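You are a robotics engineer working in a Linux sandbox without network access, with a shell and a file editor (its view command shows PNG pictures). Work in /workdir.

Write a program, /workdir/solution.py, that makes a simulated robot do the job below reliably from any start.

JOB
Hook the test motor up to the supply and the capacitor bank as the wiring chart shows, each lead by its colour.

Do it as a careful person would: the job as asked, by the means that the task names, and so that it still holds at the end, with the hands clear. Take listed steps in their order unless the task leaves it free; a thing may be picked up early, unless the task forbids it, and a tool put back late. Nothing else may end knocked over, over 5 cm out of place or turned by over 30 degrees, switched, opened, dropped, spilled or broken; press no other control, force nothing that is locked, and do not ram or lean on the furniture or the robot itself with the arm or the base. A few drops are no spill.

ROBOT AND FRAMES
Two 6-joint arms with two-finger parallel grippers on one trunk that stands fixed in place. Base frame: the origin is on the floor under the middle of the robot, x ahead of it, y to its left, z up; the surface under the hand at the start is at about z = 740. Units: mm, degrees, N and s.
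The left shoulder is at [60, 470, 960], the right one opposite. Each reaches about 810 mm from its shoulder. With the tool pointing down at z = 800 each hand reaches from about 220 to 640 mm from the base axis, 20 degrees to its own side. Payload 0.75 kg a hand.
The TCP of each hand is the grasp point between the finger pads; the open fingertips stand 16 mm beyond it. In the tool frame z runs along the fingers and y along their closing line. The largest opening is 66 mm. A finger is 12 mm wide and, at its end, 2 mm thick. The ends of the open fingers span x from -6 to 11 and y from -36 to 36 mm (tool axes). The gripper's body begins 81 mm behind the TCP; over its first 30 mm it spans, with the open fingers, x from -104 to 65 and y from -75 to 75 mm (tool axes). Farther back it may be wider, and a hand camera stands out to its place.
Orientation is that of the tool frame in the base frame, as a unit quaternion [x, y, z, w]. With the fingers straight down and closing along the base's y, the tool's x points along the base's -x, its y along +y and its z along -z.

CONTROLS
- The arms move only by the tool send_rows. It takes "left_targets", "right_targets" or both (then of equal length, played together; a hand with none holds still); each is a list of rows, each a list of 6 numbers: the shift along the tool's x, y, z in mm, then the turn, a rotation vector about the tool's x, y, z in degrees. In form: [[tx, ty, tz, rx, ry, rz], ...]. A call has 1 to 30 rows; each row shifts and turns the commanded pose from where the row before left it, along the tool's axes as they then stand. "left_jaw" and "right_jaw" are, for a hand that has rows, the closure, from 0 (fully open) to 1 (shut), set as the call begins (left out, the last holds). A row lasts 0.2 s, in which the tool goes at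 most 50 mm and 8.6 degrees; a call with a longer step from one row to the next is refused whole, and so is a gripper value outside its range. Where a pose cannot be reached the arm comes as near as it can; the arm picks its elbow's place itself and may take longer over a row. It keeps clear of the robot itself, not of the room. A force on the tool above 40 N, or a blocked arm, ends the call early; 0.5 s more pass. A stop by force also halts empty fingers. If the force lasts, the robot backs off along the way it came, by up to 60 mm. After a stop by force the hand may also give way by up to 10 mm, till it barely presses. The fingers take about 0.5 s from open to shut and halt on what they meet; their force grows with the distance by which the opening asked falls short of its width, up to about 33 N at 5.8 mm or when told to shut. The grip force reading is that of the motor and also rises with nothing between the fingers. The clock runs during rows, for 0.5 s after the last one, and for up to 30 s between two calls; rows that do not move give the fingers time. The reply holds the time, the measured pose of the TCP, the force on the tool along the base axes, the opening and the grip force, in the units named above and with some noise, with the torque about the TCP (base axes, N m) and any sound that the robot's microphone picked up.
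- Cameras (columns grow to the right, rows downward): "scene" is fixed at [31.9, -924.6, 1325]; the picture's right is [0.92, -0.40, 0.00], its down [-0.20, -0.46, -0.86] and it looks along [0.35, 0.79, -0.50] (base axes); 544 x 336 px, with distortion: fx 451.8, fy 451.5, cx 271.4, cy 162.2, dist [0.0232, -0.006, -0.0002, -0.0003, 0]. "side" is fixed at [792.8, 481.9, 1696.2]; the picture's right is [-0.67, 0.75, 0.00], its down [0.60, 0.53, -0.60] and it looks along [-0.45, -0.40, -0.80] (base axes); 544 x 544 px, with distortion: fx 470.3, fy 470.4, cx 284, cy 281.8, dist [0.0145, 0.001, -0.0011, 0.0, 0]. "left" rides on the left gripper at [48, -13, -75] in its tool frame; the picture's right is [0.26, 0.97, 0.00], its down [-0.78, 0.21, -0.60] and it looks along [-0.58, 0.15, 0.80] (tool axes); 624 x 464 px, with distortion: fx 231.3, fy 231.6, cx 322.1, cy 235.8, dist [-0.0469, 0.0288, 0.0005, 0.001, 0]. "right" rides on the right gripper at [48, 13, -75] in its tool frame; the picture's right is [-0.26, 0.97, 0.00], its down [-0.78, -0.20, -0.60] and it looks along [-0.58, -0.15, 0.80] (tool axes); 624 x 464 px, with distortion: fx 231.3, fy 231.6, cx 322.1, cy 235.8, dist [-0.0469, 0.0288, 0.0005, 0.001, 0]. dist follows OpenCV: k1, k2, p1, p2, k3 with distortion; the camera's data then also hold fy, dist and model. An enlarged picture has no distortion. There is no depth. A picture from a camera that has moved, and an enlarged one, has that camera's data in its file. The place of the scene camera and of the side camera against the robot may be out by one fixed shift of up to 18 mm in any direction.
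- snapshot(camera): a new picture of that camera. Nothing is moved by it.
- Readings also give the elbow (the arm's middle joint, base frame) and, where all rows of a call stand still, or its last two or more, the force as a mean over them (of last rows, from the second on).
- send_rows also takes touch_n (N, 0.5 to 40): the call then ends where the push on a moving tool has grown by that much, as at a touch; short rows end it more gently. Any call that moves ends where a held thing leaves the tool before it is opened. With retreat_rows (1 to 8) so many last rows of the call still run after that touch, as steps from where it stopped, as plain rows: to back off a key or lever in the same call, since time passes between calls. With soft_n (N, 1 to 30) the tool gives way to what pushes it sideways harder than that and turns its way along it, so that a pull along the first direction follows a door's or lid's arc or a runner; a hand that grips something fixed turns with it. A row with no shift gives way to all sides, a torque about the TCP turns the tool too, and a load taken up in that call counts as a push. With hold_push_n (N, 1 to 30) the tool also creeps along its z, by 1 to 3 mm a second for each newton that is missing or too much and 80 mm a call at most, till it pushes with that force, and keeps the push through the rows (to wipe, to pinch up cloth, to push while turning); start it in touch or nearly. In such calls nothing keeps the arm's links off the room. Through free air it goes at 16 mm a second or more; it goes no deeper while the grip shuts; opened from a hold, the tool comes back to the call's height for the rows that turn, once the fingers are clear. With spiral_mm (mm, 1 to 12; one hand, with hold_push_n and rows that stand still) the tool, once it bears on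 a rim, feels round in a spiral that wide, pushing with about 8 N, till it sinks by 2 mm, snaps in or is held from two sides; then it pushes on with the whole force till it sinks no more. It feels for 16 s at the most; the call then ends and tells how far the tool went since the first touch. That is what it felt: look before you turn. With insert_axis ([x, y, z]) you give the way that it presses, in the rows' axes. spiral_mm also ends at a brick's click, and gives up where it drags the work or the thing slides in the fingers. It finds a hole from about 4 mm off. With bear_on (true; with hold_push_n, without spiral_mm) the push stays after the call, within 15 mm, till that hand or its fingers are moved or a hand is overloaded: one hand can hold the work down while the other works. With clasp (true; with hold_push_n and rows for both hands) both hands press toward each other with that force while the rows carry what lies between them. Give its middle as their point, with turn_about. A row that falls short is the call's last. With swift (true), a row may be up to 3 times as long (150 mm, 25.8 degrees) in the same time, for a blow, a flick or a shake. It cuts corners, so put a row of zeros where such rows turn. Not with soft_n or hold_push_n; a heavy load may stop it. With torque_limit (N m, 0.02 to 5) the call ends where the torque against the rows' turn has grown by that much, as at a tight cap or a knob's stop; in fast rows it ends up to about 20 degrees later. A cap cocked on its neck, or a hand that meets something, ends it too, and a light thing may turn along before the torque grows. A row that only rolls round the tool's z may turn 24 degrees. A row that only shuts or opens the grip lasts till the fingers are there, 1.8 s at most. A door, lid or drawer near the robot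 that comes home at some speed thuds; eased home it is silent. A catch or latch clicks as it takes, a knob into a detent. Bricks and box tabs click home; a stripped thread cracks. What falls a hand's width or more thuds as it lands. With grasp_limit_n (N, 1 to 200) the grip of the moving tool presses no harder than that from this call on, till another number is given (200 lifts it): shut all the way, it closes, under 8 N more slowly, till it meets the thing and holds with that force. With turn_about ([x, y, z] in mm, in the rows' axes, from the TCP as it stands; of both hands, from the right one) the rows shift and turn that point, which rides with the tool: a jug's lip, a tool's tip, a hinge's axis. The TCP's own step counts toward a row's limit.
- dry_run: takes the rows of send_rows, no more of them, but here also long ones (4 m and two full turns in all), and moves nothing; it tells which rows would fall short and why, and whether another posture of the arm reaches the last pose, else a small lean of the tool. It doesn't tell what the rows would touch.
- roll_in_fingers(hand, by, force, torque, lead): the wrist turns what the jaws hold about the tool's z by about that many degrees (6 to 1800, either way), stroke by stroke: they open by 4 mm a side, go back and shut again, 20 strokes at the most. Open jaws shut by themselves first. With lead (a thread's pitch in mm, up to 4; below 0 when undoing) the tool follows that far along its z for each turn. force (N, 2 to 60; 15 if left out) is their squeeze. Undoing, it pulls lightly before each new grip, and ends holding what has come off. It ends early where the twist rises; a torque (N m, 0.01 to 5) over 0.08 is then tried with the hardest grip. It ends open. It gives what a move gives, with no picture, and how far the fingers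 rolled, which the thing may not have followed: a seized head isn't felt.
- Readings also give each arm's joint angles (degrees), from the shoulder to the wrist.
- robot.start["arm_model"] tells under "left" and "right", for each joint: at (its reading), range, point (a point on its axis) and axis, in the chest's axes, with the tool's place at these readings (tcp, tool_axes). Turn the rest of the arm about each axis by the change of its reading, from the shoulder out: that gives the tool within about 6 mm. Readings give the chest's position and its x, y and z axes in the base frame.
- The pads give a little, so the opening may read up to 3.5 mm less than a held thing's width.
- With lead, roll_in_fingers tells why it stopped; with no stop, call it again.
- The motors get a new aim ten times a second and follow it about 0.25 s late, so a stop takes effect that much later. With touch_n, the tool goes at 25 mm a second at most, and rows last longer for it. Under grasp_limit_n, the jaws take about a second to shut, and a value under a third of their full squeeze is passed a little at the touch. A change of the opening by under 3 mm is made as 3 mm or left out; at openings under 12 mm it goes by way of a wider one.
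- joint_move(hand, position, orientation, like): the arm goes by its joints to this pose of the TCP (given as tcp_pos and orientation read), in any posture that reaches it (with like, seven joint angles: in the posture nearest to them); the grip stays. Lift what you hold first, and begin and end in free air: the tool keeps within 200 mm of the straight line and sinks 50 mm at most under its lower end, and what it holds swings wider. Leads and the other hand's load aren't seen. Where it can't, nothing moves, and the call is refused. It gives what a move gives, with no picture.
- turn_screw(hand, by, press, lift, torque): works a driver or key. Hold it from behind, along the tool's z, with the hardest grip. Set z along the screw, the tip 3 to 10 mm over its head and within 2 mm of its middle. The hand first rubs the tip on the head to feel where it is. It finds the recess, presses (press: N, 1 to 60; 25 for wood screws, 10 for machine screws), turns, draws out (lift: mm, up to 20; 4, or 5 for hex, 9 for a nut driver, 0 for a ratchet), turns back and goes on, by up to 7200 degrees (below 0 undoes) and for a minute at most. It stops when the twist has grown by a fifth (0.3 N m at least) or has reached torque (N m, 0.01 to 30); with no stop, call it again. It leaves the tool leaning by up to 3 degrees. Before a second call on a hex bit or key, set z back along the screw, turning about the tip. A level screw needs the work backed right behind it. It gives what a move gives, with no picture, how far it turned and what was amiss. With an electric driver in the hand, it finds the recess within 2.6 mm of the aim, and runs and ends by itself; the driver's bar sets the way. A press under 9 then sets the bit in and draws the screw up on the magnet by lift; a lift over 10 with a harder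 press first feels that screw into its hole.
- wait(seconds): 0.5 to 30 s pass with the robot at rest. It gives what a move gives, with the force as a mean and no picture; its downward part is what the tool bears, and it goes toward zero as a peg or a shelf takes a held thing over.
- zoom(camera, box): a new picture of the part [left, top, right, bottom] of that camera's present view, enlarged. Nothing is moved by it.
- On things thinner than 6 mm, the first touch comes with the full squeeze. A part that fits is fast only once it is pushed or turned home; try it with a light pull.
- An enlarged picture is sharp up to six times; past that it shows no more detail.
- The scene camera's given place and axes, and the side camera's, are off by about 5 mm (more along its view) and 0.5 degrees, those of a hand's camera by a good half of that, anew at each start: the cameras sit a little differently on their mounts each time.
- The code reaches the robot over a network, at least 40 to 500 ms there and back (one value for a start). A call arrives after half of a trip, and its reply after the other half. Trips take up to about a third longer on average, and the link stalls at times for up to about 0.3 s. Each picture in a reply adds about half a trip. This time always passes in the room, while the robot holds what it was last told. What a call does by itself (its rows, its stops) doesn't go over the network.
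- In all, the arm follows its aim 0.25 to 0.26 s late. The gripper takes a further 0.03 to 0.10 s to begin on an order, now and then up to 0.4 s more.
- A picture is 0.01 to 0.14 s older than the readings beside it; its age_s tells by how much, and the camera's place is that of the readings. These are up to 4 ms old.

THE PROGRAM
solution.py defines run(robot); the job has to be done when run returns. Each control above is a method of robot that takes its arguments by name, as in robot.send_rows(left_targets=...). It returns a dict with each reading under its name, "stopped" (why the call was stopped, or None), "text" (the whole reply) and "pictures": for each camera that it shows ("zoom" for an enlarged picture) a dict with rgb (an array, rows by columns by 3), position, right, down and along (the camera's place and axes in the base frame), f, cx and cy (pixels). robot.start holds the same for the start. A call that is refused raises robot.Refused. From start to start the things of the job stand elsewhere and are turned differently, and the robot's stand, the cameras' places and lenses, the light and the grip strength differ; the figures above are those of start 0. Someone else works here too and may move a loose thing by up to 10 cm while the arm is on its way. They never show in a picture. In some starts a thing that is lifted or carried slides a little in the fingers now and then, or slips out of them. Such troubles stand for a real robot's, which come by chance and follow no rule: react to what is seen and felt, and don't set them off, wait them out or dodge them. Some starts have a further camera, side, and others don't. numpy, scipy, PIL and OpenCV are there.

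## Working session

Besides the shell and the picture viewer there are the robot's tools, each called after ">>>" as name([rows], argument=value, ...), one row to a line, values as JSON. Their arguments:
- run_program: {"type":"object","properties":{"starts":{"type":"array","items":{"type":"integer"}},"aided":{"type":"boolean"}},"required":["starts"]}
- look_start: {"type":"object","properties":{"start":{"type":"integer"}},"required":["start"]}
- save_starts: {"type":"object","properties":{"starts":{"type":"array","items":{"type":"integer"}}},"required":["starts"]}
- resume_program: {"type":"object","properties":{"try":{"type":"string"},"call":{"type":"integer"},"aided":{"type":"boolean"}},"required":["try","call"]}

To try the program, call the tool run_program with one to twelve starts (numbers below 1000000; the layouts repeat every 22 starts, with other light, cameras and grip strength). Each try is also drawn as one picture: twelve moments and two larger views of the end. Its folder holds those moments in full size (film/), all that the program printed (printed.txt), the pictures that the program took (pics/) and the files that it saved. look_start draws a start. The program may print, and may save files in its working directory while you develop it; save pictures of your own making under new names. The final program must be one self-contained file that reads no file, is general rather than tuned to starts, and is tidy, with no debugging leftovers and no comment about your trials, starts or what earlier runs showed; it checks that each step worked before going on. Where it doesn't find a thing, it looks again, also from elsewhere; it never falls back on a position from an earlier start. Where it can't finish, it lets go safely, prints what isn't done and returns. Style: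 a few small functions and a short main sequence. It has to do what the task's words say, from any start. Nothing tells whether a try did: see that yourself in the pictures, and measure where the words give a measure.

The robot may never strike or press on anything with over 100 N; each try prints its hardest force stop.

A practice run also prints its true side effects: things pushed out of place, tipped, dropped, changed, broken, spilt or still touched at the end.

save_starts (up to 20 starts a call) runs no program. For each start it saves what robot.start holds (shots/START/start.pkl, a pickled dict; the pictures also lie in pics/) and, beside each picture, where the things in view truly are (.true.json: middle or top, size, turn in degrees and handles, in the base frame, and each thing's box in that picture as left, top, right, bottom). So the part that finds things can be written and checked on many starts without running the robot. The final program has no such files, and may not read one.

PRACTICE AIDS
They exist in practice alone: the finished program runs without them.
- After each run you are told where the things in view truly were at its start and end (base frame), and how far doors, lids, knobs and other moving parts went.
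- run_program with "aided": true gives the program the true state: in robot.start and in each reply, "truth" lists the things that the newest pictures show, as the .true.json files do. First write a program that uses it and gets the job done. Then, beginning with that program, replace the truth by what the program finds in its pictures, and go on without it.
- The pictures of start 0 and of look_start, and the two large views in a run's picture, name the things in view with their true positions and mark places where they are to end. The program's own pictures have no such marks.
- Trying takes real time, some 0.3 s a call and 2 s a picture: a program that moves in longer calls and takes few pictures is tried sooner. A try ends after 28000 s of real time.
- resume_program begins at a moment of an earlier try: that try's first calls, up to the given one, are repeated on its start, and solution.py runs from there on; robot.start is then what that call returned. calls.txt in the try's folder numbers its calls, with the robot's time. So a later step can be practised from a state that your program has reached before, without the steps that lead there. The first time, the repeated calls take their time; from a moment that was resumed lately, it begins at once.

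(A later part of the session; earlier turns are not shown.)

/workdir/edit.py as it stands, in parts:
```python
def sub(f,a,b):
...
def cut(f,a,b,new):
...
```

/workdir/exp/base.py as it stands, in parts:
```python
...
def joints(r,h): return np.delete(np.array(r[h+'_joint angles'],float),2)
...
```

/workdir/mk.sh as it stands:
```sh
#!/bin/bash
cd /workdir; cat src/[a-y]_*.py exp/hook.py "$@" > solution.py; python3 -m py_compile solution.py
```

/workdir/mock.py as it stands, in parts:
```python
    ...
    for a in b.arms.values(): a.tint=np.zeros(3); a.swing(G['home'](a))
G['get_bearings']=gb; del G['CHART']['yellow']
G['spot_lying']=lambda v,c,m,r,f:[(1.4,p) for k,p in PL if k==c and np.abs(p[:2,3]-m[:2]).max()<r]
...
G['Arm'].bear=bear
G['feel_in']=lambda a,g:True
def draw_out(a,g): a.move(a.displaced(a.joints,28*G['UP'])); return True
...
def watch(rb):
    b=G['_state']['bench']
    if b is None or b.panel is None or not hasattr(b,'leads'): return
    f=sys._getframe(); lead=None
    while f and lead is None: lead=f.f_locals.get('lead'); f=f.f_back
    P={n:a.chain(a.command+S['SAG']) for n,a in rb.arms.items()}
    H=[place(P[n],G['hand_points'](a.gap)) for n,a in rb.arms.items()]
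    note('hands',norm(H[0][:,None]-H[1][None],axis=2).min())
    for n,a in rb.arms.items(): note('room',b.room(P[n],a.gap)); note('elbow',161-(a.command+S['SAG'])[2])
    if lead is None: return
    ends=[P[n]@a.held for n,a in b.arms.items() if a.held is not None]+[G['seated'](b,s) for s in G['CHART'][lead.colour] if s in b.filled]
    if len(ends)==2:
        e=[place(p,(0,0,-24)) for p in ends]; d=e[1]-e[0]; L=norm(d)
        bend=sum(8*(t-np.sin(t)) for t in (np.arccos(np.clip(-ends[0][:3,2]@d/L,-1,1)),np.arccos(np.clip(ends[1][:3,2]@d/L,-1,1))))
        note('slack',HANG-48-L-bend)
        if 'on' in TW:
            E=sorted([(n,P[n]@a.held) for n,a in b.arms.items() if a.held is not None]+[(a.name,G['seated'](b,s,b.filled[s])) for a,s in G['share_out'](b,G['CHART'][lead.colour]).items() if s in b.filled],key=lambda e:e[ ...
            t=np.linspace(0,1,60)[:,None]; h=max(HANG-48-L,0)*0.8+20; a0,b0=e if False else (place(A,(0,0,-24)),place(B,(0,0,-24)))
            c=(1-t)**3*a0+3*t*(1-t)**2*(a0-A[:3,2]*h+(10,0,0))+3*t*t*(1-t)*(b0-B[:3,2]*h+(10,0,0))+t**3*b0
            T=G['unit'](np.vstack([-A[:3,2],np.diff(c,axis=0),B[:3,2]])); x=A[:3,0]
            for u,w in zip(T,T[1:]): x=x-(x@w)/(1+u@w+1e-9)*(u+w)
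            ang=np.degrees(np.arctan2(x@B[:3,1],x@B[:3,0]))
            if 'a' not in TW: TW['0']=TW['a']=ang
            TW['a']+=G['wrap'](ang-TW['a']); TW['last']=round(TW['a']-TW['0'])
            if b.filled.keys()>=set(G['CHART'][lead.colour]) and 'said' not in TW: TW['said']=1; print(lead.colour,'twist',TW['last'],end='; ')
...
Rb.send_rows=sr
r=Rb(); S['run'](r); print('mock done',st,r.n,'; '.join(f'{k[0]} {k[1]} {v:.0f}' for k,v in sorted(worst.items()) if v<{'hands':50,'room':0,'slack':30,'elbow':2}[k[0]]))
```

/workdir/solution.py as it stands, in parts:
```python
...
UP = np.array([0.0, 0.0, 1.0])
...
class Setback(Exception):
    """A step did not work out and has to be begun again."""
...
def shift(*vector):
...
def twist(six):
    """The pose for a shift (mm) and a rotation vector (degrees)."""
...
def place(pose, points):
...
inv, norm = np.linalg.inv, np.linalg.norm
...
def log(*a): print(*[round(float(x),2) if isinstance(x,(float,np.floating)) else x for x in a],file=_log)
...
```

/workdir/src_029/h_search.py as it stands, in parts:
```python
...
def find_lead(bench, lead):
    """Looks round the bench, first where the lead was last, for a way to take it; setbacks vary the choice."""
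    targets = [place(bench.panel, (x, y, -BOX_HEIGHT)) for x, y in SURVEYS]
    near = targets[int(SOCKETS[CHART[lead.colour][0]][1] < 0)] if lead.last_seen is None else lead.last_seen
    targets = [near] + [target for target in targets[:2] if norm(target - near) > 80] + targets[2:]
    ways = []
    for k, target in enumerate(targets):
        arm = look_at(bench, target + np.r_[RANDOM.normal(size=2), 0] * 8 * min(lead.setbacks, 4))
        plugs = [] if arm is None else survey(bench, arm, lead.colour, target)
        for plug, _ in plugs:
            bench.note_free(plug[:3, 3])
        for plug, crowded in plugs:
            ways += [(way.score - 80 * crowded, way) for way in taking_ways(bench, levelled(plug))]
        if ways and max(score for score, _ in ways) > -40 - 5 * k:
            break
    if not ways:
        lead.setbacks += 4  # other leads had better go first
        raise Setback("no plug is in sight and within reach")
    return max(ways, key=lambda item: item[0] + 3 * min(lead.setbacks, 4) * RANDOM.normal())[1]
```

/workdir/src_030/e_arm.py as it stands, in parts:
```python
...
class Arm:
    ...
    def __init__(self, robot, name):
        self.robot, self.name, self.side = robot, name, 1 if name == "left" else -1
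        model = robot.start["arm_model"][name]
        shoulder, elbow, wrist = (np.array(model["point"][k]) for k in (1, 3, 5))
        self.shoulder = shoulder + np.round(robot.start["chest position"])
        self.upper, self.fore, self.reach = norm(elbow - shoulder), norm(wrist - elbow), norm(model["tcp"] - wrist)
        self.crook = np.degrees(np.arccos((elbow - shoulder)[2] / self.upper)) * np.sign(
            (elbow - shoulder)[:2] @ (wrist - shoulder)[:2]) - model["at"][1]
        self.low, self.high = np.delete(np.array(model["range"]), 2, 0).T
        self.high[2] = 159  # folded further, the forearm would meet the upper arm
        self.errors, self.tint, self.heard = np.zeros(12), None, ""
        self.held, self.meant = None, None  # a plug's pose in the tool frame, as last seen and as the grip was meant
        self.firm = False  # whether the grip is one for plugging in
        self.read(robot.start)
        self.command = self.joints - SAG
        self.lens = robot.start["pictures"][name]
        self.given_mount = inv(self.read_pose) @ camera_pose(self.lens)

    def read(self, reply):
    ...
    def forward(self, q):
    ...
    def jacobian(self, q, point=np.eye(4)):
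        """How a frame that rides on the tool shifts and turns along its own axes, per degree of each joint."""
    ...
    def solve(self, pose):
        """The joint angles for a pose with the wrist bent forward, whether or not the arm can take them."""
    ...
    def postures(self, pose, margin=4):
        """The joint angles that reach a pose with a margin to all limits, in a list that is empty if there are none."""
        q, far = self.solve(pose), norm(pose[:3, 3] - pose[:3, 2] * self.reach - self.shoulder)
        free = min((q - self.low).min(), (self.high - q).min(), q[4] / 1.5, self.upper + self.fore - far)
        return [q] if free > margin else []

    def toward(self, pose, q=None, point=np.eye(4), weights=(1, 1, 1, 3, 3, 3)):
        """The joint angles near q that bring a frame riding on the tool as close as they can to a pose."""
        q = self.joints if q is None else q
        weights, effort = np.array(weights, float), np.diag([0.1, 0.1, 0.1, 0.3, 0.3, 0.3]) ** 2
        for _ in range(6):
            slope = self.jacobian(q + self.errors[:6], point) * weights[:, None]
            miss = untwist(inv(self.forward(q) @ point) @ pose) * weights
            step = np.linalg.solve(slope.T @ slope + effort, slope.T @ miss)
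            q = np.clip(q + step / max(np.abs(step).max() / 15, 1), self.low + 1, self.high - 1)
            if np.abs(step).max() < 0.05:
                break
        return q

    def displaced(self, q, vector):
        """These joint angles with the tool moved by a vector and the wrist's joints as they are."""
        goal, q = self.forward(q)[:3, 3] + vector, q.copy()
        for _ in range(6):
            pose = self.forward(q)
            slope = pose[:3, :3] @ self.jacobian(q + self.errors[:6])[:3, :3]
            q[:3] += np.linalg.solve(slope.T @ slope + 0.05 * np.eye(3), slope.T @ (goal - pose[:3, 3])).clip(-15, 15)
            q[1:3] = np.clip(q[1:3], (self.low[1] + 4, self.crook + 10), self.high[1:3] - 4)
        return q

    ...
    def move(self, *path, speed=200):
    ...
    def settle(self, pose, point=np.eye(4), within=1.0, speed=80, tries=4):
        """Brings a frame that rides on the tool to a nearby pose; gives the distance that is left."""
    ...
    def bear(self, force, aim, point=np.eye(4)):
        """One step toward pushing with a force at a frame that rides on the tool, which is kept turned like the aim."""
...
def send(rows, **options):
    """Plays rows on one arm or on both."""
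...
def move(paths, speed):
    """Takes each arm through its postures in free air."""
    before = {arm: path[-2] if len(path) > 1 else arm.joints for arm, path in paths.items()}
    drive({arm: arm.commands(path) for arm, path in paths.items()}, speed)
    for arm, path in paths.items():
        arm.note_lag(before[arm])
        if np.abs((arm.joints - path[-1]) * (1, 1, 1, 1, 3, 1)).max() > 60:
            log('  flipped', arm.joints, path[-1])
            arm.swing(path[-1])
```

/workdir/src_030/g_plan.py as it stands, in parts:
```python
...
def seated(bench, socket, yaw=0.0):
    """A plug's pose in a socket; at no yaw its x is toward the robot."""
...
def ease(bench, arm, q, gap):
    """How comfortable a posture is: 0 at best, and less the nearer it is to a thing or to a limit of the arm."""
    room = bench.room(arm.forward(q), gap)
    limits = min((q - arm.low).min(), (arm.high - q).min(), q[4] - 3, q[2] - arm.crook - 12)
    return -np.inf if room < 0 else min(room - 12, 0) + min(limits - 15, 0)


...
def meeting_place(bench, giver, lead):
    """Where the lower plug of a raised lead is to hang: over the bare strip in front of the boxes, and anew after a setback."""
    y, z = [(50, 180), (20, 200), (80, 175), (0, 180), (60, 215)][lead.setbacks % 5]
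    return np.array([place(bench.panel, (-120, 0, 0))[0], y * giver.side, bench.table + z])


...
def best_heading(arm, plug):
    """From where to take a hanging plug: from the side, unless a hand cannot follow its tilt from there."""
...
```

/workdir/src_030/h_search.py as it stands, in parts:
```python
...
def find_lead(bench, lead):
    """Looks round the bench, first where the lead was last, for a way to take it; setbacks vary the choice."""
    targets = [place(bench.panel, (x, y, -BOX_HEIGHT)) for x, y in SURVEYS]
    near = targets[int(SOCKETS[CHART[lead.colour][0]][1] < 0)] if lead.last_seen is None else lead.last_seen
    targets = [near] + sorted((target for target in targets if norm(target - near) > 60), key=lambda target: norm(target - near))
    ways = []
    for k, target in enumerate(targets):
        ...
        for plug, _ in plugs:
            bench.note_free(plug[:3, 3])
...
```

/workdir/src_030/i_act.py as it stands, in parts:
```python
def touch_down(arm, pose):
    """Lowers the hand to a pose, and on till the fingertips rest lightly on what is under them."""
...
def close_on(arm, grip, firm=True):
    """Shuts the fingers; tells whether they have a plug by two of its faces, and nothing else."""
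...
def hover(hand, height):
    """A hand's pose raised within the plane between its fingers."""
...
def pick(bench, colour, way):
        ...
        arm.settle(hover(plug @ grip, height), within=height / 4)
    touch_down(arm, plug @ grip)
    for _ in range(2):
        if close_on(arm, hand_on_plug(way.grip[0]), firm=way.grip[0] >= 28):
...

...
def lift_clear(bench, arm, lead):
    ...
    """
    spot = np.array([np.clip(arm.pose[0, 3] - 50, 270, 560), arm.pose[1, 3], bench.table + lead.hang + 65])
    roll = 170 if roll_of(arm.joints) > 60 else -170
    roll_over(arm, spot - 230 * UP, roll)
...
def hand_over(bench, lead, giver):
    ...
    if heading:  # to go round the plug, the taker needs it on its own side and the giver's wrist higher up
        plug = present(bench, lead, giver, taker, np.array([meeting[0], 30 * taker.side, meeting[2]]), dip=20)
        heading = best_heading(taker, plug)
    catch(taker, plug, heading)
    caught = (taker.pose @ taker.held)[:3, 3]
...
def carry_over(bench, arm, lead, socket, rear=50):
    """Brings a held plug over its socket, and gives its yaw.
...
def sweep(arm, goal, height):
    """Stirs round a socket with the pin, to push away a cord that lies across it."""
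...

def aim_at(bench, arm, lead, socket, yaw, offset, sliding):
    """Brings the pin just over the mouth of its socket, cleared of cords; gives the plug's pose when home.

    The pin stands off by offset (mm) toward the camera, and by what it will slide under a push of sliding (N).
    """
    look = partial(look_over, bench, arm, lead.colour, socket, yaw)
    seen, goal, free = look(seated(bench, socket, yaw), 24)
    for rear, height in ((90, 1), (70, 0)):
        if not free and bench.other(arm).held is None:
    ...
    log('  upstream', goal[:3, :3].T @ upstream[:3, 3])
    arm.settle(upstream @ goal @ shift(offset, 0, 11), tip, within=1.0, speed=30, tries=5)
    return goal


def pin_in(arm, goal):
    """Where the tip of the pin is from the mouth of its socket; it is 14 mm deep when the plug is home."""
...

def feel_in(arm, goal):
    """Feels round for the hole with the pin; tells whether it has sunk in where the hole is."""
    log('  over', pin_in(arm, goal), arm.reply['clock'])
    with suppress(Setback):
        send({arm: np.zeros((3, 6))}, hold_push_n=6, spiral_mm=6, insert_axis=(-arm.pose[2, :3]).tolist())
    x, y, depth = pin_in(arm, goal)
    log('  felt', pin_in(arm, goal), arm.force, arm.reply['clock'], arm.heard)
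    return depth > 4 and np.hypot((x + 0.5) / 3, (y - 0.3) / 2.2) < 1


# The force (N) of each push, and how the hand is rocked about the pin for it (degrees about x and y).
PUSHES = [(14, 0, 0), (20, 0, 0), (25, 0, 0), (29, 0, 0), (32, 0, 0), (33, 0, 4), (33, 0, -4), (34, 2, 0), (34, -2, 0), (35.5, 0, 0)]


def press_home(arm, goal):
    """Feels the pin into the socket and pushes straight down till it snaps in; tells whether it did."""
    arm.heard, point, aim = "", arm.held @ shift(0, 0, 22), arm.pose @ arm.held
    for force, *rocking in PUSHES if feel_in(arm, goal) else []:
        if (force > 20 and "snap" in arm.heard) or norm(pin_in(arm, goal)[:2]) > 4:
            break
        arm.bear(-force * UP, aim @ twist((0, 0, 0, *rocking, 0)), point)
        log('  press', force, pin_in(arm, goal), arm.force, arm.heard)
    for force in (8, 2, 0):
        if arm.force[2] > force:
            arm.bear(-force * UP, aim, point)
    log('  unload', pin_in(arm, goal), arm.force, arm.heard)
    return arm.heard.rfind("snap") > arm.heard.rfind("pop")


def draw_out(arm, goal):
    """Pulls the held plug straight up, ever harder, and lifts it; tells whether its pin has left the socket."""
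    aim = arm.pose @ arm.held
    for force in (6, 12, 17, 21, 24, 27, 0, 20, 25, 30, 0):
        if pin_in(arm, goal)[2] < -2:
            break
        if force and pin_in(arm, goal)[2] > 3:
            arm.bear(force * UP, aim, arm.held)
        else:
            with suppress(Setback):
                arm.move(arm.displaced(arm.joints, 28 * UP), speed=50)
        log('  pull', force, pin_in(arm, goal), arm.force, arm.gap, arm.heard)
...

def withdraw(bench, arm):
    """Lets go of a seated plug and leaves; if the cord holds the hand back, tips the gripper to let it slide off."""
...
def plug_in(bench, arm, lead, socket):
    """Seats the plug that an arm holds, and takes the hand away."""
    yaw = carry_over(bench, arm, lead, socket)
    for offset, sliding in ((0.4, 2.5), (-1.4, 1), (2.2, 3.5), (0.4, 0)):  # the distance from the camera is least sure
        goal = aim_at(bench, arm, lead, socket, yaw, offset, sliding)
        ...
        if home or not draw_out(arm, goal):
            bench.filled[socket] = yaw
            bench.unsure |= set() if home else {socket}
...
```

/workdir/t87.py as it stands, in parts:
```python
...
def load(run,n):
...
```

```bash
cd /workdir && cat > p31.py <<'EOF'
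from edit import *
# 1 elbow
sub('e_arm.py',"        self.high[2] = 159  # folded further, the forearm would meet the upper arm\n",
"        self.low[2], self.high[2] = self.crook + 14, 159  # never straight, nor folded against the upper arm\n")
sub('e_arm.py',"""        for _ in range(6):
            pose = self.forward(q)
            slope = pose[:3, :3] @ self.jacobian(q + self.errors[:6])[:3, :3]
            q[:3] += np.linalg.solve(slope.T @ slope + 0.05 * np.eye(3), slope.T @ (goal - pose[:3, 3])).clip(-15, 15)
            q[1:3] = np.clip(q[1:3], (self.low[1] + 4, self.crook + 10), self.high[1:3] - 4)
        return q
""","""        for _ in range(6):
            pose = self.forward(q)
            slope = pose[:3, :3] @ self.jacobian(q + self.errors[:6])[:3, :3]
            q[:3] += np.linalg.solve(slope.T @ slope + 0.05 * np.eye(3), slope.T @ (goal - pose[:3, 3])).clip(-15, 15)
            q[1:3] = np.clip(q[1:3], self.low[1:3] + 4, self.high[1:3] - 4)
        return q
""")
sub('e_arm.py',"""        q, far = self.solve(pose), norm(pose[:3, 3] - pose[:3, 2] * self.reach - self.shoulder)
        free = min((q - self.low).min(), (self.high - q).min(), q[4] / 1.5, self.upper + self.fore - far)
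        return [q] if free > margin else []
""","""        q = self.solve(pose)
        return [q] if min((q - self.low).min(), (self.high - q).min(), q[4] / 1.5) > margin else []
""")
sub('g_plan.py',", q[4] - 3, q[2] - arm.crook - 12)",", q[4] - 3)")
# 6 meeting place
sub('g_plan.py',"""    y, z = [(50, 180), (20, 200), (80, 175), (0, 180), (60, 215)][lead.setbacks % 5]
    return np.array([place(bench.panel, (-120, 0, 0))[0], y * giver.side, bench.table + z])""",
"""    x, y, z = [(-120, 50, 180), (-85, 20, 200), (-105, 80, 175), (-70, 0, 200), (-130, 60, 215)][lead.setbacks % 5]
    return np.array([place(bench.panel, (x, 0, 0))[0], y * giver.side, bench.table + z])""")
# 5 survey order
sub('h_search.py',"""    targets = [near] + sorted((target for target in targets if norm(target - near) > 60), key=lambda target: norm(target - near))
""","""    targets = [near] + [target for target in targets[:2] if norm(target - near) > 80] + targets[2:]
""")
# 7 pick
sub('i_act.py',"""    touch_down(arm, plug @ grip)
    for _ in range(2):""","""    if (arm.pose - plug @ grip)[2, 3] > 9.5:  # a finger has come down on something beside the plug
        log('  narrow', (arm.pose - plug @ grip)[2, 3])
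        arm.settle(hover(plug @ grip, 18), tries=1)
        arm.grip(18)
        arm.settle(hover(plug @ grip, 6), within=1.5)
    touch_down(arm, plug @ grip)
    for _ in range(2):""")
sub('i_act.py',"""30 * taker.side, meeting[2]]), dip=20)
        heading = best_heading(taker, plug)
""","""30 * taker.side, meeting[2]]), dip=20)
""")
# 2-4 insertion
sub('i_act.py','''def aim_at(bench, arm, lead, socket, yaw, offset, sliding):
    """Brings the pin just over the mouth of its socket, cleared of cords; gives the plug's pose when home.

    The pin stands off by offset (mm) toward the camera, and by what it will slide under a push of sliding (N).
    """
    look = partial(look_over, bench, arm, lead.colour, socket, yaw)
    seen, goal, free = look(seated(bench, socket, yaw), 24)
''','''def aim_at(bench, arm, lead, socket, yaw, offset, sliding, stalled):
    """Brings the pin just over the mouth of its socket, cleared of cords; gives the plug's pose when home.

    The pin stands off by offset (mm) toward the camera, and by what it will slide under a push of sliding (N).
    After a push that has stalled, the ground round the socket is swept even if it looks free.
    """
    look = partial(look_over, bench, arm, lead.colour, socket, yaw)
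    seen, goal, free = look(seated(bench, socket, yaw), 24)
    if stalled:
        sweep(arm, goal, 1)
        seen, goal, free = look(goal, 24)
''')
sub('i_act.py',"""    arm.settle(upstream @ goal @ shift(offset, 0, 11), tip, within=1.0, speed=30, tries=5)
    return goal
""","""    if arm.settle(upstream @ goal @ shift(offset, 0, 11), tip, within=1.0, speed=30, tries=5) > 7:
        raise Setback("the hand does not get to the socket")
    return goal
""")
cut('i_act.py','def feel_in','def withdraw','''def feel_in(arm, goal):
    """Feels round for the hole with the pin; tells whether it has sunk in where the hole is."""
    log('  over', pin_in(arm, goal), arm.reply['clock'])
    with suppress(Setback):
        send({arm: np.zeros((3, 6))}, hold_push_n=6, spiral_mm=6, insert_axis=(-arm.pose[2, :3]).tolist())
    x, y, depth = pin_in(arm, goal)
    log('  felt', pin_in(arm, goal), arm.force, arm.reply['clock'], arm.heard)
    if "sank" in str(arm.reply["stopped"]) and depth > 6.5:
        return np.hypot(x, y) < 6
    return depth > 4 and np.hypot((x + 0.5) / 3, (y - 0.3) / 2.2) < 1


# The force (N) of each push, and how the hand is rocked about the pin for it (degrees about x and y).
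PUSHES = [(14, 0, 0), (20, 0, 0), (25, 0, 0), (29, 0, 0), (32, 0, 0), (33, 0, 4), (33, 0, -4), (34, 2, 0), (34, -2, 0)]


def push(arm, goal, pushes):
    """Pushes straight down on a plug whose pin is in a hole, ever harder till it snaps in; tells whether it stayed there."""
    point, aim, start = arm.held @ shift(0, 0, 22), arm.pose @ arm.held, pin_in(arm, goal)
    for force, *rocking in pushes:
        if force > 20 and "snap" in arm.heard:
            break
        arm.bear(-force * UP, aim @ twist((0, 0, 0, *rocking, 0)), point)
        log('  press', force, pin_in(arm, goal), arm.force, arm.heard)
        if norm((pin_in(arm, goal) - start)[:2]) > 4:
            with suppress(Setback):
                arm.move(arm.joints, arm.joints, speed=30)
            return False
    for force in (8, 2, 0):
        if arm.force[2] > force:
            arm.bear(-force * UP, aim, point)
    log('  unload', pin_in(arm, goal), arm.force, arm.heard)
    return True


def take_afresh(arm, goal):
    """Takes a new hold of a plug that stands part way in its socket; tells whether it could."""
    grip = inv(arm.meant)
    with suppress(Setback):
        arm.grip(24)
        miss = arm.settle(goal @ shift(0, 0, -5) @ grip, within=1.2, speed=40, tries=3)
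        log('  afresh', miss)
        return close_on(arm, grip)
    return False


def press_home(arm, goal):
    """Pushes a plug into its socket, with a new hold if the first does not get it there; tells whether it snapped in."""
    arm.heard = ""
    if push(arm, goal, PUSHES[:4]) and "snap" not in arm.heard and take_afresh(arm, goal):
        push(arm, goal, PUSHES)
    return arm.heard.rfind("snap") > arm.heard.rfind("pop")


def draw_out(arm, goal):
    """Pulls the held plug straight up, ever harder, and lifts it; tells whether its pin has left the socket."""
    aim = arm.pose @ arm.held
    for force in (6, 12, 17, 21, 24, 27, 0, 20, 25, 30, 0):
        x, y, depth = pin_in(arm, goal)
        if depth < -2:
            break
        if force and depth > 3 and np.hypot(x, y) < 6:
            arm.bear(force * UP, aim, arm.held)
        else:
            with suppress(Setback):
                arm.move(arm.joints, arm.displaced(arm.joints, 28 * UP), speed=50)
        log('  pull', force, pin_in(arm, goal), arm.force, arm.gap, arm.heard)
    return pin_in(arm, goal)[2] < -2 and arm.gap > 9


''')
cut('i_act.py','    yaw = carry_over(bench, arm, lead, socket)\n','            bench.filled[socket] = yaw','''    yaw, sunk = carry_over(bench, arm, lead, socket), False
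    for offset, sliding in ((0.4, 2.5), (-1.4, 1), (2.2, 3.5), (0.4, 0)):  # the distance from the camera is least sure
        goal = aim_at(bench, arm, lead, socket, yaw, offset, sliding, stalled=sunk)
        sunk = feel_in(arm, goal)
        home = sunk and press_home(arm, goal)
        if home or arm.held is None or not draw_out(arm, goal):
''')
EOF
python3 p31.py && ./mk.sh && python3 - <<'EOF'
import pickle,runpy,numpy as np,os
os.chdir('/tmp'); S=runpy.run_path('/workdir/solution.py')
class R: start=pickle.load(open('/workdir/shots/0/start.pkl','rb'))
a=S['Arm'].__new__(S['Arm']); S['_ainit'](a,R,'left'); print(a.crook,a.low,a.high,a.upper,a.fore,a.reach)
EOF
grep -h "flipped" runs/0{28,29,30}_*/log.txt; grep -h "^  carry U1" runs/0{24,28,29,30}_*/log.txt | cut -c1-140 | sed 's/  */ /g' | awk -F'[][]' '{print $4}' | awk '{printf "%d ", $3}'
```

```text
11.219535622838801 [-175.  -104.    25.2 -175.  -105.  -175. ] [175.  70. 159. 175. 126. 175.] 305.8748273395508 300.0037499765628 199.82006906214403
  flipped [ 88.6 -24.8 111.1 -73.6 110.4 -10.9] [-17.1 -24.2 117.8  -1.   84.9 -18.4]
  flipped [102.  -78.4 153.5 -84.8  67.1 -99.3] [ 41.2 -50.5 131.8 -90.5  83.5 -96.2]
  flipped [  34.3   39.4    1.9    0.5   77.7 -170.1] [  34.1   16.8   50.6    0.    45.  -170. ]
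  flipped [  82.5   63.6   10.  -105.6   59.9 -160.8] [-16.4 -23.9 118.2  -2.6  83.6 -22.9]
  flipped [ 47.4  71.4   1.7   6.3 126.7  15.5] [ 18.2  37.4  54.7   2.7 103.   12.3]
  flipped [51.9 63.4 35.2 -1.7 44.9  5.6] [51.9 69.  10.4 -1.2 65.2  4.4]
65 79 60 77 62 65 68 71 63 67 61 62 55 58 78 62 68 61 60 63 49 51 43 39 49 71 71 63 66 64 
```

```bash
cd /workdir && cat > p31b.py <<'EOF'
from edit import *
sub('e_arm.py',"self.crook + 14, 159","self.crook + 16, 159")
sub('e_arm.py',"if np.abs((arm.joints - path[-1]) * (1, 1, 1, 1, 3, 1)).max() > 60:","if np.abs((arm.joints - path[-1]) * (1, 1, 1, 1, 3, 1)).max() > 60 or arm.joints[2] < arm.crook + 5:")
sub('i_act.py',"""    spot = np.array([np.clip(arm.pose[0, 3] - 50, 270, 560), arm.pose[1, 3], bench.table + lead.hang + 65])
""","""    outward = (arm.pose[:3, 3] - arm.shoulder)[:2] - (50, 0)
    x, y = arm.shoulder[:2] + outward * min(500 / norm(outward), 1)
    spot = np.array([max(x, 270), y, bench.table + lead.hang + 65])
""")
sub('e_arm.py',"""        goal, q = self.forward(q)[:3, 3] + vector, q.copy()
        for _ in range(6):
""","""        goal, q = self.forward(q)[:3, 3] + vector, q.copy()
        q[2] = max(q[2], self.low[2] + 4)
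        for _ in range(6):
""")
EOF
python3 p31b.py && ./mk.sh && sed -i "s/^G\['feel_in'\]=lambda a,g:True/G['feel_in']=lambda a,g:rng.random()>FAIL\/2/" mock.py && sed -i "s/note('elbow',161-(a.command+S\['SAG'\])\[2\])/note('elbow',161-(a.command+S['SAG'])[2]); note('straight',(a.command+S['SAG'])[2]-11.2)/; s/'elbow':2}/'elbow':2,'straight':19}/" mock.py && (for s in 13 8 5 21 19 0 9 7; do echo $s; done | xargs -P2 -I{} sh -c 'python3 mock.py {} 2>&1 | tail -3 | cut -c1-420; grep -c setback /tmp/mock{}/log.txt')
```

```text
blue twist -65; black twist 85; white twist 114; green twist 123; green twist -45; green twist -45; Not done: the red lead is not plugged into 230 V.
Not done: the red lead is not plugged into U1.
mock done 13 4563 room withdraw/plug_in -1; slack change_places/hand_over 23; slack roll_over/hand_over 22
20
black twist 67; blue twist -106; red twist -97; white twist -86; green twist 125; mock done 5 512 room withdraw/plug_in -0; slack change_places/hand_over 24; slack roll_over/hand_over 23
1
red twist -58; blue twist -68; black twist 98; white twist 139; green twist -68; mock done 21 556 room withdraw/plug_in -0; slack roll_over/hand_over 24
3
black twist 67; blue twist -107; red twist -97; white twist 86; green twist -68; mock done 19 463 room pick/advance -14; room withdraw/plug_in -1; slack roll_over/hand_over 23
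1
black twist 70; blue twist -109; red twist -99; white twist 139; green twist -1; mock done 0 436 room pick/advance -1; room withdraw/plug_in -0; slack roll_over/hand_over 24
1
red twist -69; blue twist -69; black twist 99; white twist -59; green twist -1; mock done 9 505 room pick/advance -10; room withdraw/plug_in -1; slack change_places/hand_over 19; slack roll_over/hand_over 16
2
red twist -77; black twist 77; blue twist -86; white twist 86; green twist -68; mock done 7 481 room pick/advance -0; room withdraw/plug_in -1; slack roll_over/hand_over 23
1
Not done: the white lead is not plugged into TEMP.
Not done: the white lead is not plugged into TH.
mock done 8 7085 room pick/advance -11; room withdraw/plug_in -0; slack change_places/hand_over 23; slack roll_over/hand_over 23
20
```

```bash
cd /workdir && for s in 13 8 5 21 9; do echo "== $s"; grep "setback" /tmp/mock$s/log.txt | sort | uniq -c; done; grep -m6 "plugs\|plan" /tmp/mock13/log.txt | cut -c1-200; grep "plugs \[(" /tmp/mock8/log.txt | sort | uniq -c | cut -c1-200; grep -h -A12 "CHECKPOINT red" runs/030_start145/log.txt | grep "plugs\|plan" | head -4 | cut -c1-220;  grep -h -A40 "CHECKPOINT white" runs/030_start140/log.txt | grep "plugs \[(\|plan" | head -4 | cut -c1-220
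```

```text
== 13
     20  setback the hand does not get to the socket
== 8
     20  setback the hand does not get to the socket
== 5
      1  setback the hand does not get to the socket
== 21
      3  setback the hand does not get to the socket
== 9
      2  setback the hand does not get to the socket
 plugs [(array([186., 373., -41.]), 21, 0, np.float32(0.0)), (array([203., 331., -41.]), 21, 0, np.float32(0.0))]
 plan 0.0 left (35, 0, 0) [  11.3   52.2   73.7  -38.9   29.2 -117.4]
 plugs [(array([-20., 525., -41.]), 39, 0, np.float32(0.0)), (array([  8., 490., -41.]), 39, 0, np.float32(0.0))]
 plan 0.0 left (35, 0, 0) [  -3.1   28.8  126.8 -104.3   20.3  -44.2]
 plugs [(array([ 213., -389.,  -41.]), 5, 0, np.float32(0.0)), (array([ 217., -434.,  -41.]), 5, 0, np.float32(0.0))]
 plan -3.5 right (35, -8, 0) [   8.8   55.8   66.   -16.4   24.6 -155.2]
      1  plugs [(array([  58., -462.,  -41.]), -32, 0, np.float32(0.0)), (array([  34., -500.,  -41.]), -32, 0, np.float32(0.0))]
     17  plugs [(array([ 180., -194.,  -41.]), -5, 0, np.float32(0.0)), (array([ 176., -239.,  -41.]), -5, 0, np.float32(0.0))]
      1  plugs [(array([ 52., 312., -41.]), 27, 0, np.float32(0.0)), (array([ 73., 272., -41.]), 27, 0, np.float32(0.0))]
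      1  plugs [(array([127., 485., -41.]), 24, 0, np.float32(0.0)), (array([145., 444., -41.]), 24, 0, np.float32(0.08))]
     39  plugs [(array([167., 384., -41.]), 30, 0, np.float32(0.0)), (array([189., 345., -41.]), 30, 0, np.float32(0.0))]
      1  plugs [(array([167., 384., -41.]), 30, 0, np.float32(0.02)), (array([189., 345., -41.]), 30, 0, np.float32(0.01))]
      1  plugs [(array([167., 384., -41.]), 30, 0, np.float32(0.04)), (array([189., 345., -41.]), 30, 0, np.float32(0.0))]
 plugs [(array([179., 365., -41.]), 22, -1, np.float32(0.0)), (array([195., 323., -41.]), 22, -1, np.float32(0.01))]
 plan 0.0 left (35, 0, 0) [  11.8   50.4   77.3  -42.4   24.8 -114. ]
 plugs [(array([ 174., -183.,  -41.]), 2, 0, np.float32(0.0)), (array([ 170., -237.,  -41.]), -6, -9, np.float32(0.17))]
 plugs [(array([ 171., -236.,  -41.]), -5, 1, np.float32(0.12)), (array([ 173., -182.,  -41.]), 2, 0, np.float32(0.0))]
 plugs [(array([ 174., -182.,  -41.]), 2, 0, np.float32(0.0))]
 plan -36.15 right (15, 0, 12) [  31.9   62.6   46.8   -1.9   49.3 -148.1]
```

```bash
cd /workdir && grep -m1 -B14 -A12 "setback" /tmp/mock13/log.txt | cut -c1-170; grep -m1 -B12 "setback" /tmp/mock21/log.txt | cut -c1-170; cat /tmp/mock21/log.txt | grep -c flipped
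```

```text
CHECKPOINT red call 31 clock 0.0 view 8
  awkward 0 0.0 0.0
  catch 0 [0. 0. 0.] [0. 0. 0.] [ 0.1  0.1  0.   0.   0.  -0. ] [ 49.1  31.2  83.9  54.5  37.3 -77.7]
  gap 11.9
  hang 458.97 [-3.6 -3.2  0. ]
  held 12 [-0.  0.  0.  0. -0. -0.] 2.0 11.9
  held 13 [ 0.  0.  0. -0. -0. -0.] 2.0 11.9
CHECKPOINT red call 55 clock 0.0 view 14
  carry U1 [ 49.1  31.2  83.9  54.5  37.3 -77.7] [ 55.   57.   59.2 -36.2  19.2  44.6] 40 -5.19
  held 14 [ 0.  0.  0. -0.  0. -0.] 2.0 11.9
  aim 15 [0. 0. 0.] [0. 0. 0.] 18 1.0
  held 16 [ 0.  0.  0. -0.  0.  0.] 2.0 11.9
  aim 17 [0. 0. 0.] [0. 0. 0.] 18 1.0
  upstream [ 2.7 -0.8 -0. ]
 setback the hand does not get to the socket
CHECKPOINT red call 71 clock 0.0 view 18
  carry U1 [ 55.1  50.   62.9 -34.7  20.   43. ] [ 55.   57.   59.2 -36.2  19.2  44.6] 40 -5.19
  held 18 [ 0.  0.  0.  0. -0. -0.] 2.0 11.9
  aim 19 [0. 0. 0.] [0. 0. 0.] 18 1.0
  held 20 [ 0.  0.  0.  0. -0.  0.] 2.0 11.9
  aim 21 [0. 0. 0.] [0. 0. 0.] 18 1.0
  upstream [ 2.7 -0.9 -0. ]
 setback the hand does not get to the socket
CHECKPOINT red call 91 clock 0.0 view 22
  carry U1 [ 55.1  50.   62.3 -34.8  20.   43.1] [ 55.   57.   59.2 -36.2  19.2  44.6] 40 -5.19
  held 22 [-0.  0.  0.  0.  0. -0.] 2.0 11.9
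  aim 23 [0. 0. 0.] [0. 0. 0.] 0 0.0
   sweep [ -8.5 -10.6   0. ] [0 0 0]
   sweep [  0. -14.  -0.] [0 0 0]
   sweep [  9.9 -10.1  -7.8] [0 0 0]
   sweep [14.2 -0.7  0.2] [0 0 0]
   sweep [ 8.6 10.6 -0. ] [0 0 0]
   sweep [ 0. 14. -0.] [0 0 0]
   sweep [  0.6   4.9 -14.8] [0 0 0]
  held 62 [0. 0. 0. 0. 0. 0.] 2.0 11.9
  aim 63 [0. 0. 0.] [0. 0. 0.] 18 1.0
  held 64 [-0.  0. -0.  0.  0. -0.] 2.0 11.9
  aim 65 [0. 0. 0.] [0. 0. 0.] 18 1.0
  upstream [ 1.   1.9 -0. ]
 setback the hand does not get to the socket
0
```

```bash
cd /workdir && sed -i "s/^G\['get_bearings'\]=gb;/G['SLACK'][:]=0; G['get_bearings']=gb;/" mock.py && python3 - <<'EOF'
import glob,re,numpy as np
g=lambda s:[np.array(x.split(),float) for x in re.findall(r'\[([^\]]*)\]',s)]
M=[]
for f in sorted(glob.glob('/workdir/runs/0[23][089]_*/log.txt')):
    if f.split('/')[3][:3] not in('028','029','030'): continue
    L=open(f).read().splitlines(); k=0
    for i,l in enumerate(L):
        if l.startswith('  carry'): k=0
        if l.startswith('  upstream'): up=g(l)[0]
        if l.startswith('  over'):
            o=g(l)[0]-up-((0.4,-1.4,2.2,0.4)[k%4],0,-3); k+=1; M.append(np.linalg.norm(o))
print(len(M),np.round(np.sort(M)[-15:],1),np.median(M))
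EOF
(for s in 13 8 5 21 19 0 9 7; do echo $s; done | xargs -P2 -I{} sh -c 'python3 mock.py {} 2>&1 | tail -3 | cut -c1-420; grep  setback /tmp/mock{}/log.txt | sort | uniq -c')
```

```text
278 [ 3.   3.   3.   3.1  3.2  3.3  3.4  3.4  3.5  3.5  3.6  4.   4.2 51.6
 99.4] 0.8544003745317532
red twist -36; blue twist -46; black twist 96; white twist -35; green twist -56; mock done 8 348 room pick/advance -1; room withdraw/plug_in -0; slack change_places/hand_over 29; slack roll_over/hand_over 25
red twist -45; blue twist -65; black twist 85; white twist 114; green twist 123; mock done 13 357 room withdraw/plug_in -1; slack change_places/hand_over 29; slack roll_over/hand_over 25
red twist -58; blue twist -68; black twist 98; white twist 139; green twist -68; mock done 21 337 slack roll_over/hand_over 26
black twist 67; blue twist -106; red twist -96; white twist -85; green twist 125; mock done 5 373 room withdraw/plug_in -0; slack change_places/hand_over 29; slack roll_over/hand_over 25
black twist 66; blue twist -106; red twist -96; white twist 86; green twist -68; mock done 19 312 room pick/advance -5; room withdraw/plug_in -0; slack roll_over/hand_over 26
black twist 69; blue twist -109; red twist -99; white twist 139; green twist -1; mock done 0 309 room withdraw/plug_in -1; slack roll_over/hand_over 26
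red twist -69; blue twist -69; black twist 99; white twist -59; green twist 0; mock done 9 358 room pick/advance -3; slack change_places/hand_over 29; slack roll_over/hand_over 18
red twist -76; black twist 76; blue twist -86; white twist 86; green twist -68; mock done 7 323 slack roll_over/hand_over 26
```

```bash
cd /workdir && (for s in $(seq 0 21); do echo $s; done | xargs -P2 -I{} sh -c 'python3 mock.py {} 459 0.35 14 2>&1 | tail -4 | sed "s/[a-z]* twist [-0-9]*; //g; s/slack [a-z_/]* [0-9]*;*//g" | cut -c1-300; grep  setback /tmp/mock{}/log.txt | sort | uniq -c')
```

```text
mock done 1 480 room unplug/advance -4; room withdraw/plug_in -1; 
      1  setback the plug does not go in
mock done 0 560 room unplug/advance -4; room withdraw/plug_in -1; -6; 
      1  setback the plug does not go in
mock done 2 504 room pick/advance -3; room withdraw/plug_in -0; -11; 
mock done 3 643 -6; 
      1  setback the plug does not go in
mock done 4 619 -5; 
mock done 5 614 room withdraw/plug_in -0;  
mock done 6 585 room unplug/advance -4; room withdraw/plug_in -0;  -7; 
      1  setback the plug does not go in
mock done 7 782 -6; 
      1  setback the plug does not go in
mock done 8 569 room pick/advance -1;  -7; 
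mock done 9 602 room pick/advance -3; room unplug/advance -4; room withdraw/plug_in -0;  
      1  setback the plug does not go in
mock done 10 693  -7; 
      1  setback the plug does not go in
mock done 11 843 room unplug/advance -3; room withdraw/plug_in -0;  -8; 
      2  setback the plug does not go in
mock done 12 499 -6; 
mock done 13 404 room withdraw/plug_in -1;  
mock done 14 580 room withdraw/plug_in -1; 
mock done 15 503 hands change_places/hand_over 48; room pick/advance -4;   
mock done 16 673 hands hand_over/advance 46; room withdraw/plug_in -0; -9; 
      2  setback the plug does not go in
mock done 17 546 hands hand_over/advance 46; room withdraw/plug_in -1; -3; 
mock done 18 494 room withdraw/plug_in -0;  -6; 
      1  setback the plug does not go in
mock done 19 562 room pick/advance -5; room withdraw/plug_in -0; -12; 
      1  setback the plug does not go in
mock done 20 561 room unplug/advance -3; room withdraw/plug_in -0; -9; 
      1  setback the plug does not go in
mock done 21 597 room withdraw/plug_in -1; -7; 
```

```bash
cd /workdir && (for s in 19 2; do echo $s; done | xargs -P2 -I{} sh -c 'python3 mock.py {} 459 0.35 14 2>&1 | tail -4 | sed "s/[a-z]* twist [-0-9]*; //g" | cut -c1-400')
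```

```text
mock done 2 504 room pick/advance -3; room withdraw/plug_in -0; slack hand_over/advance -11; slack roll_over/hand_over 26
mock done 19 562 room pick/advance -5; room withdraw/plug_in -0; slack hand_over/advance -12; slack roll_over/hand_over 25
```

```bash
cd /workdir && cp -r src src_031 && ./mk.sh
```

```text
(no output)
```

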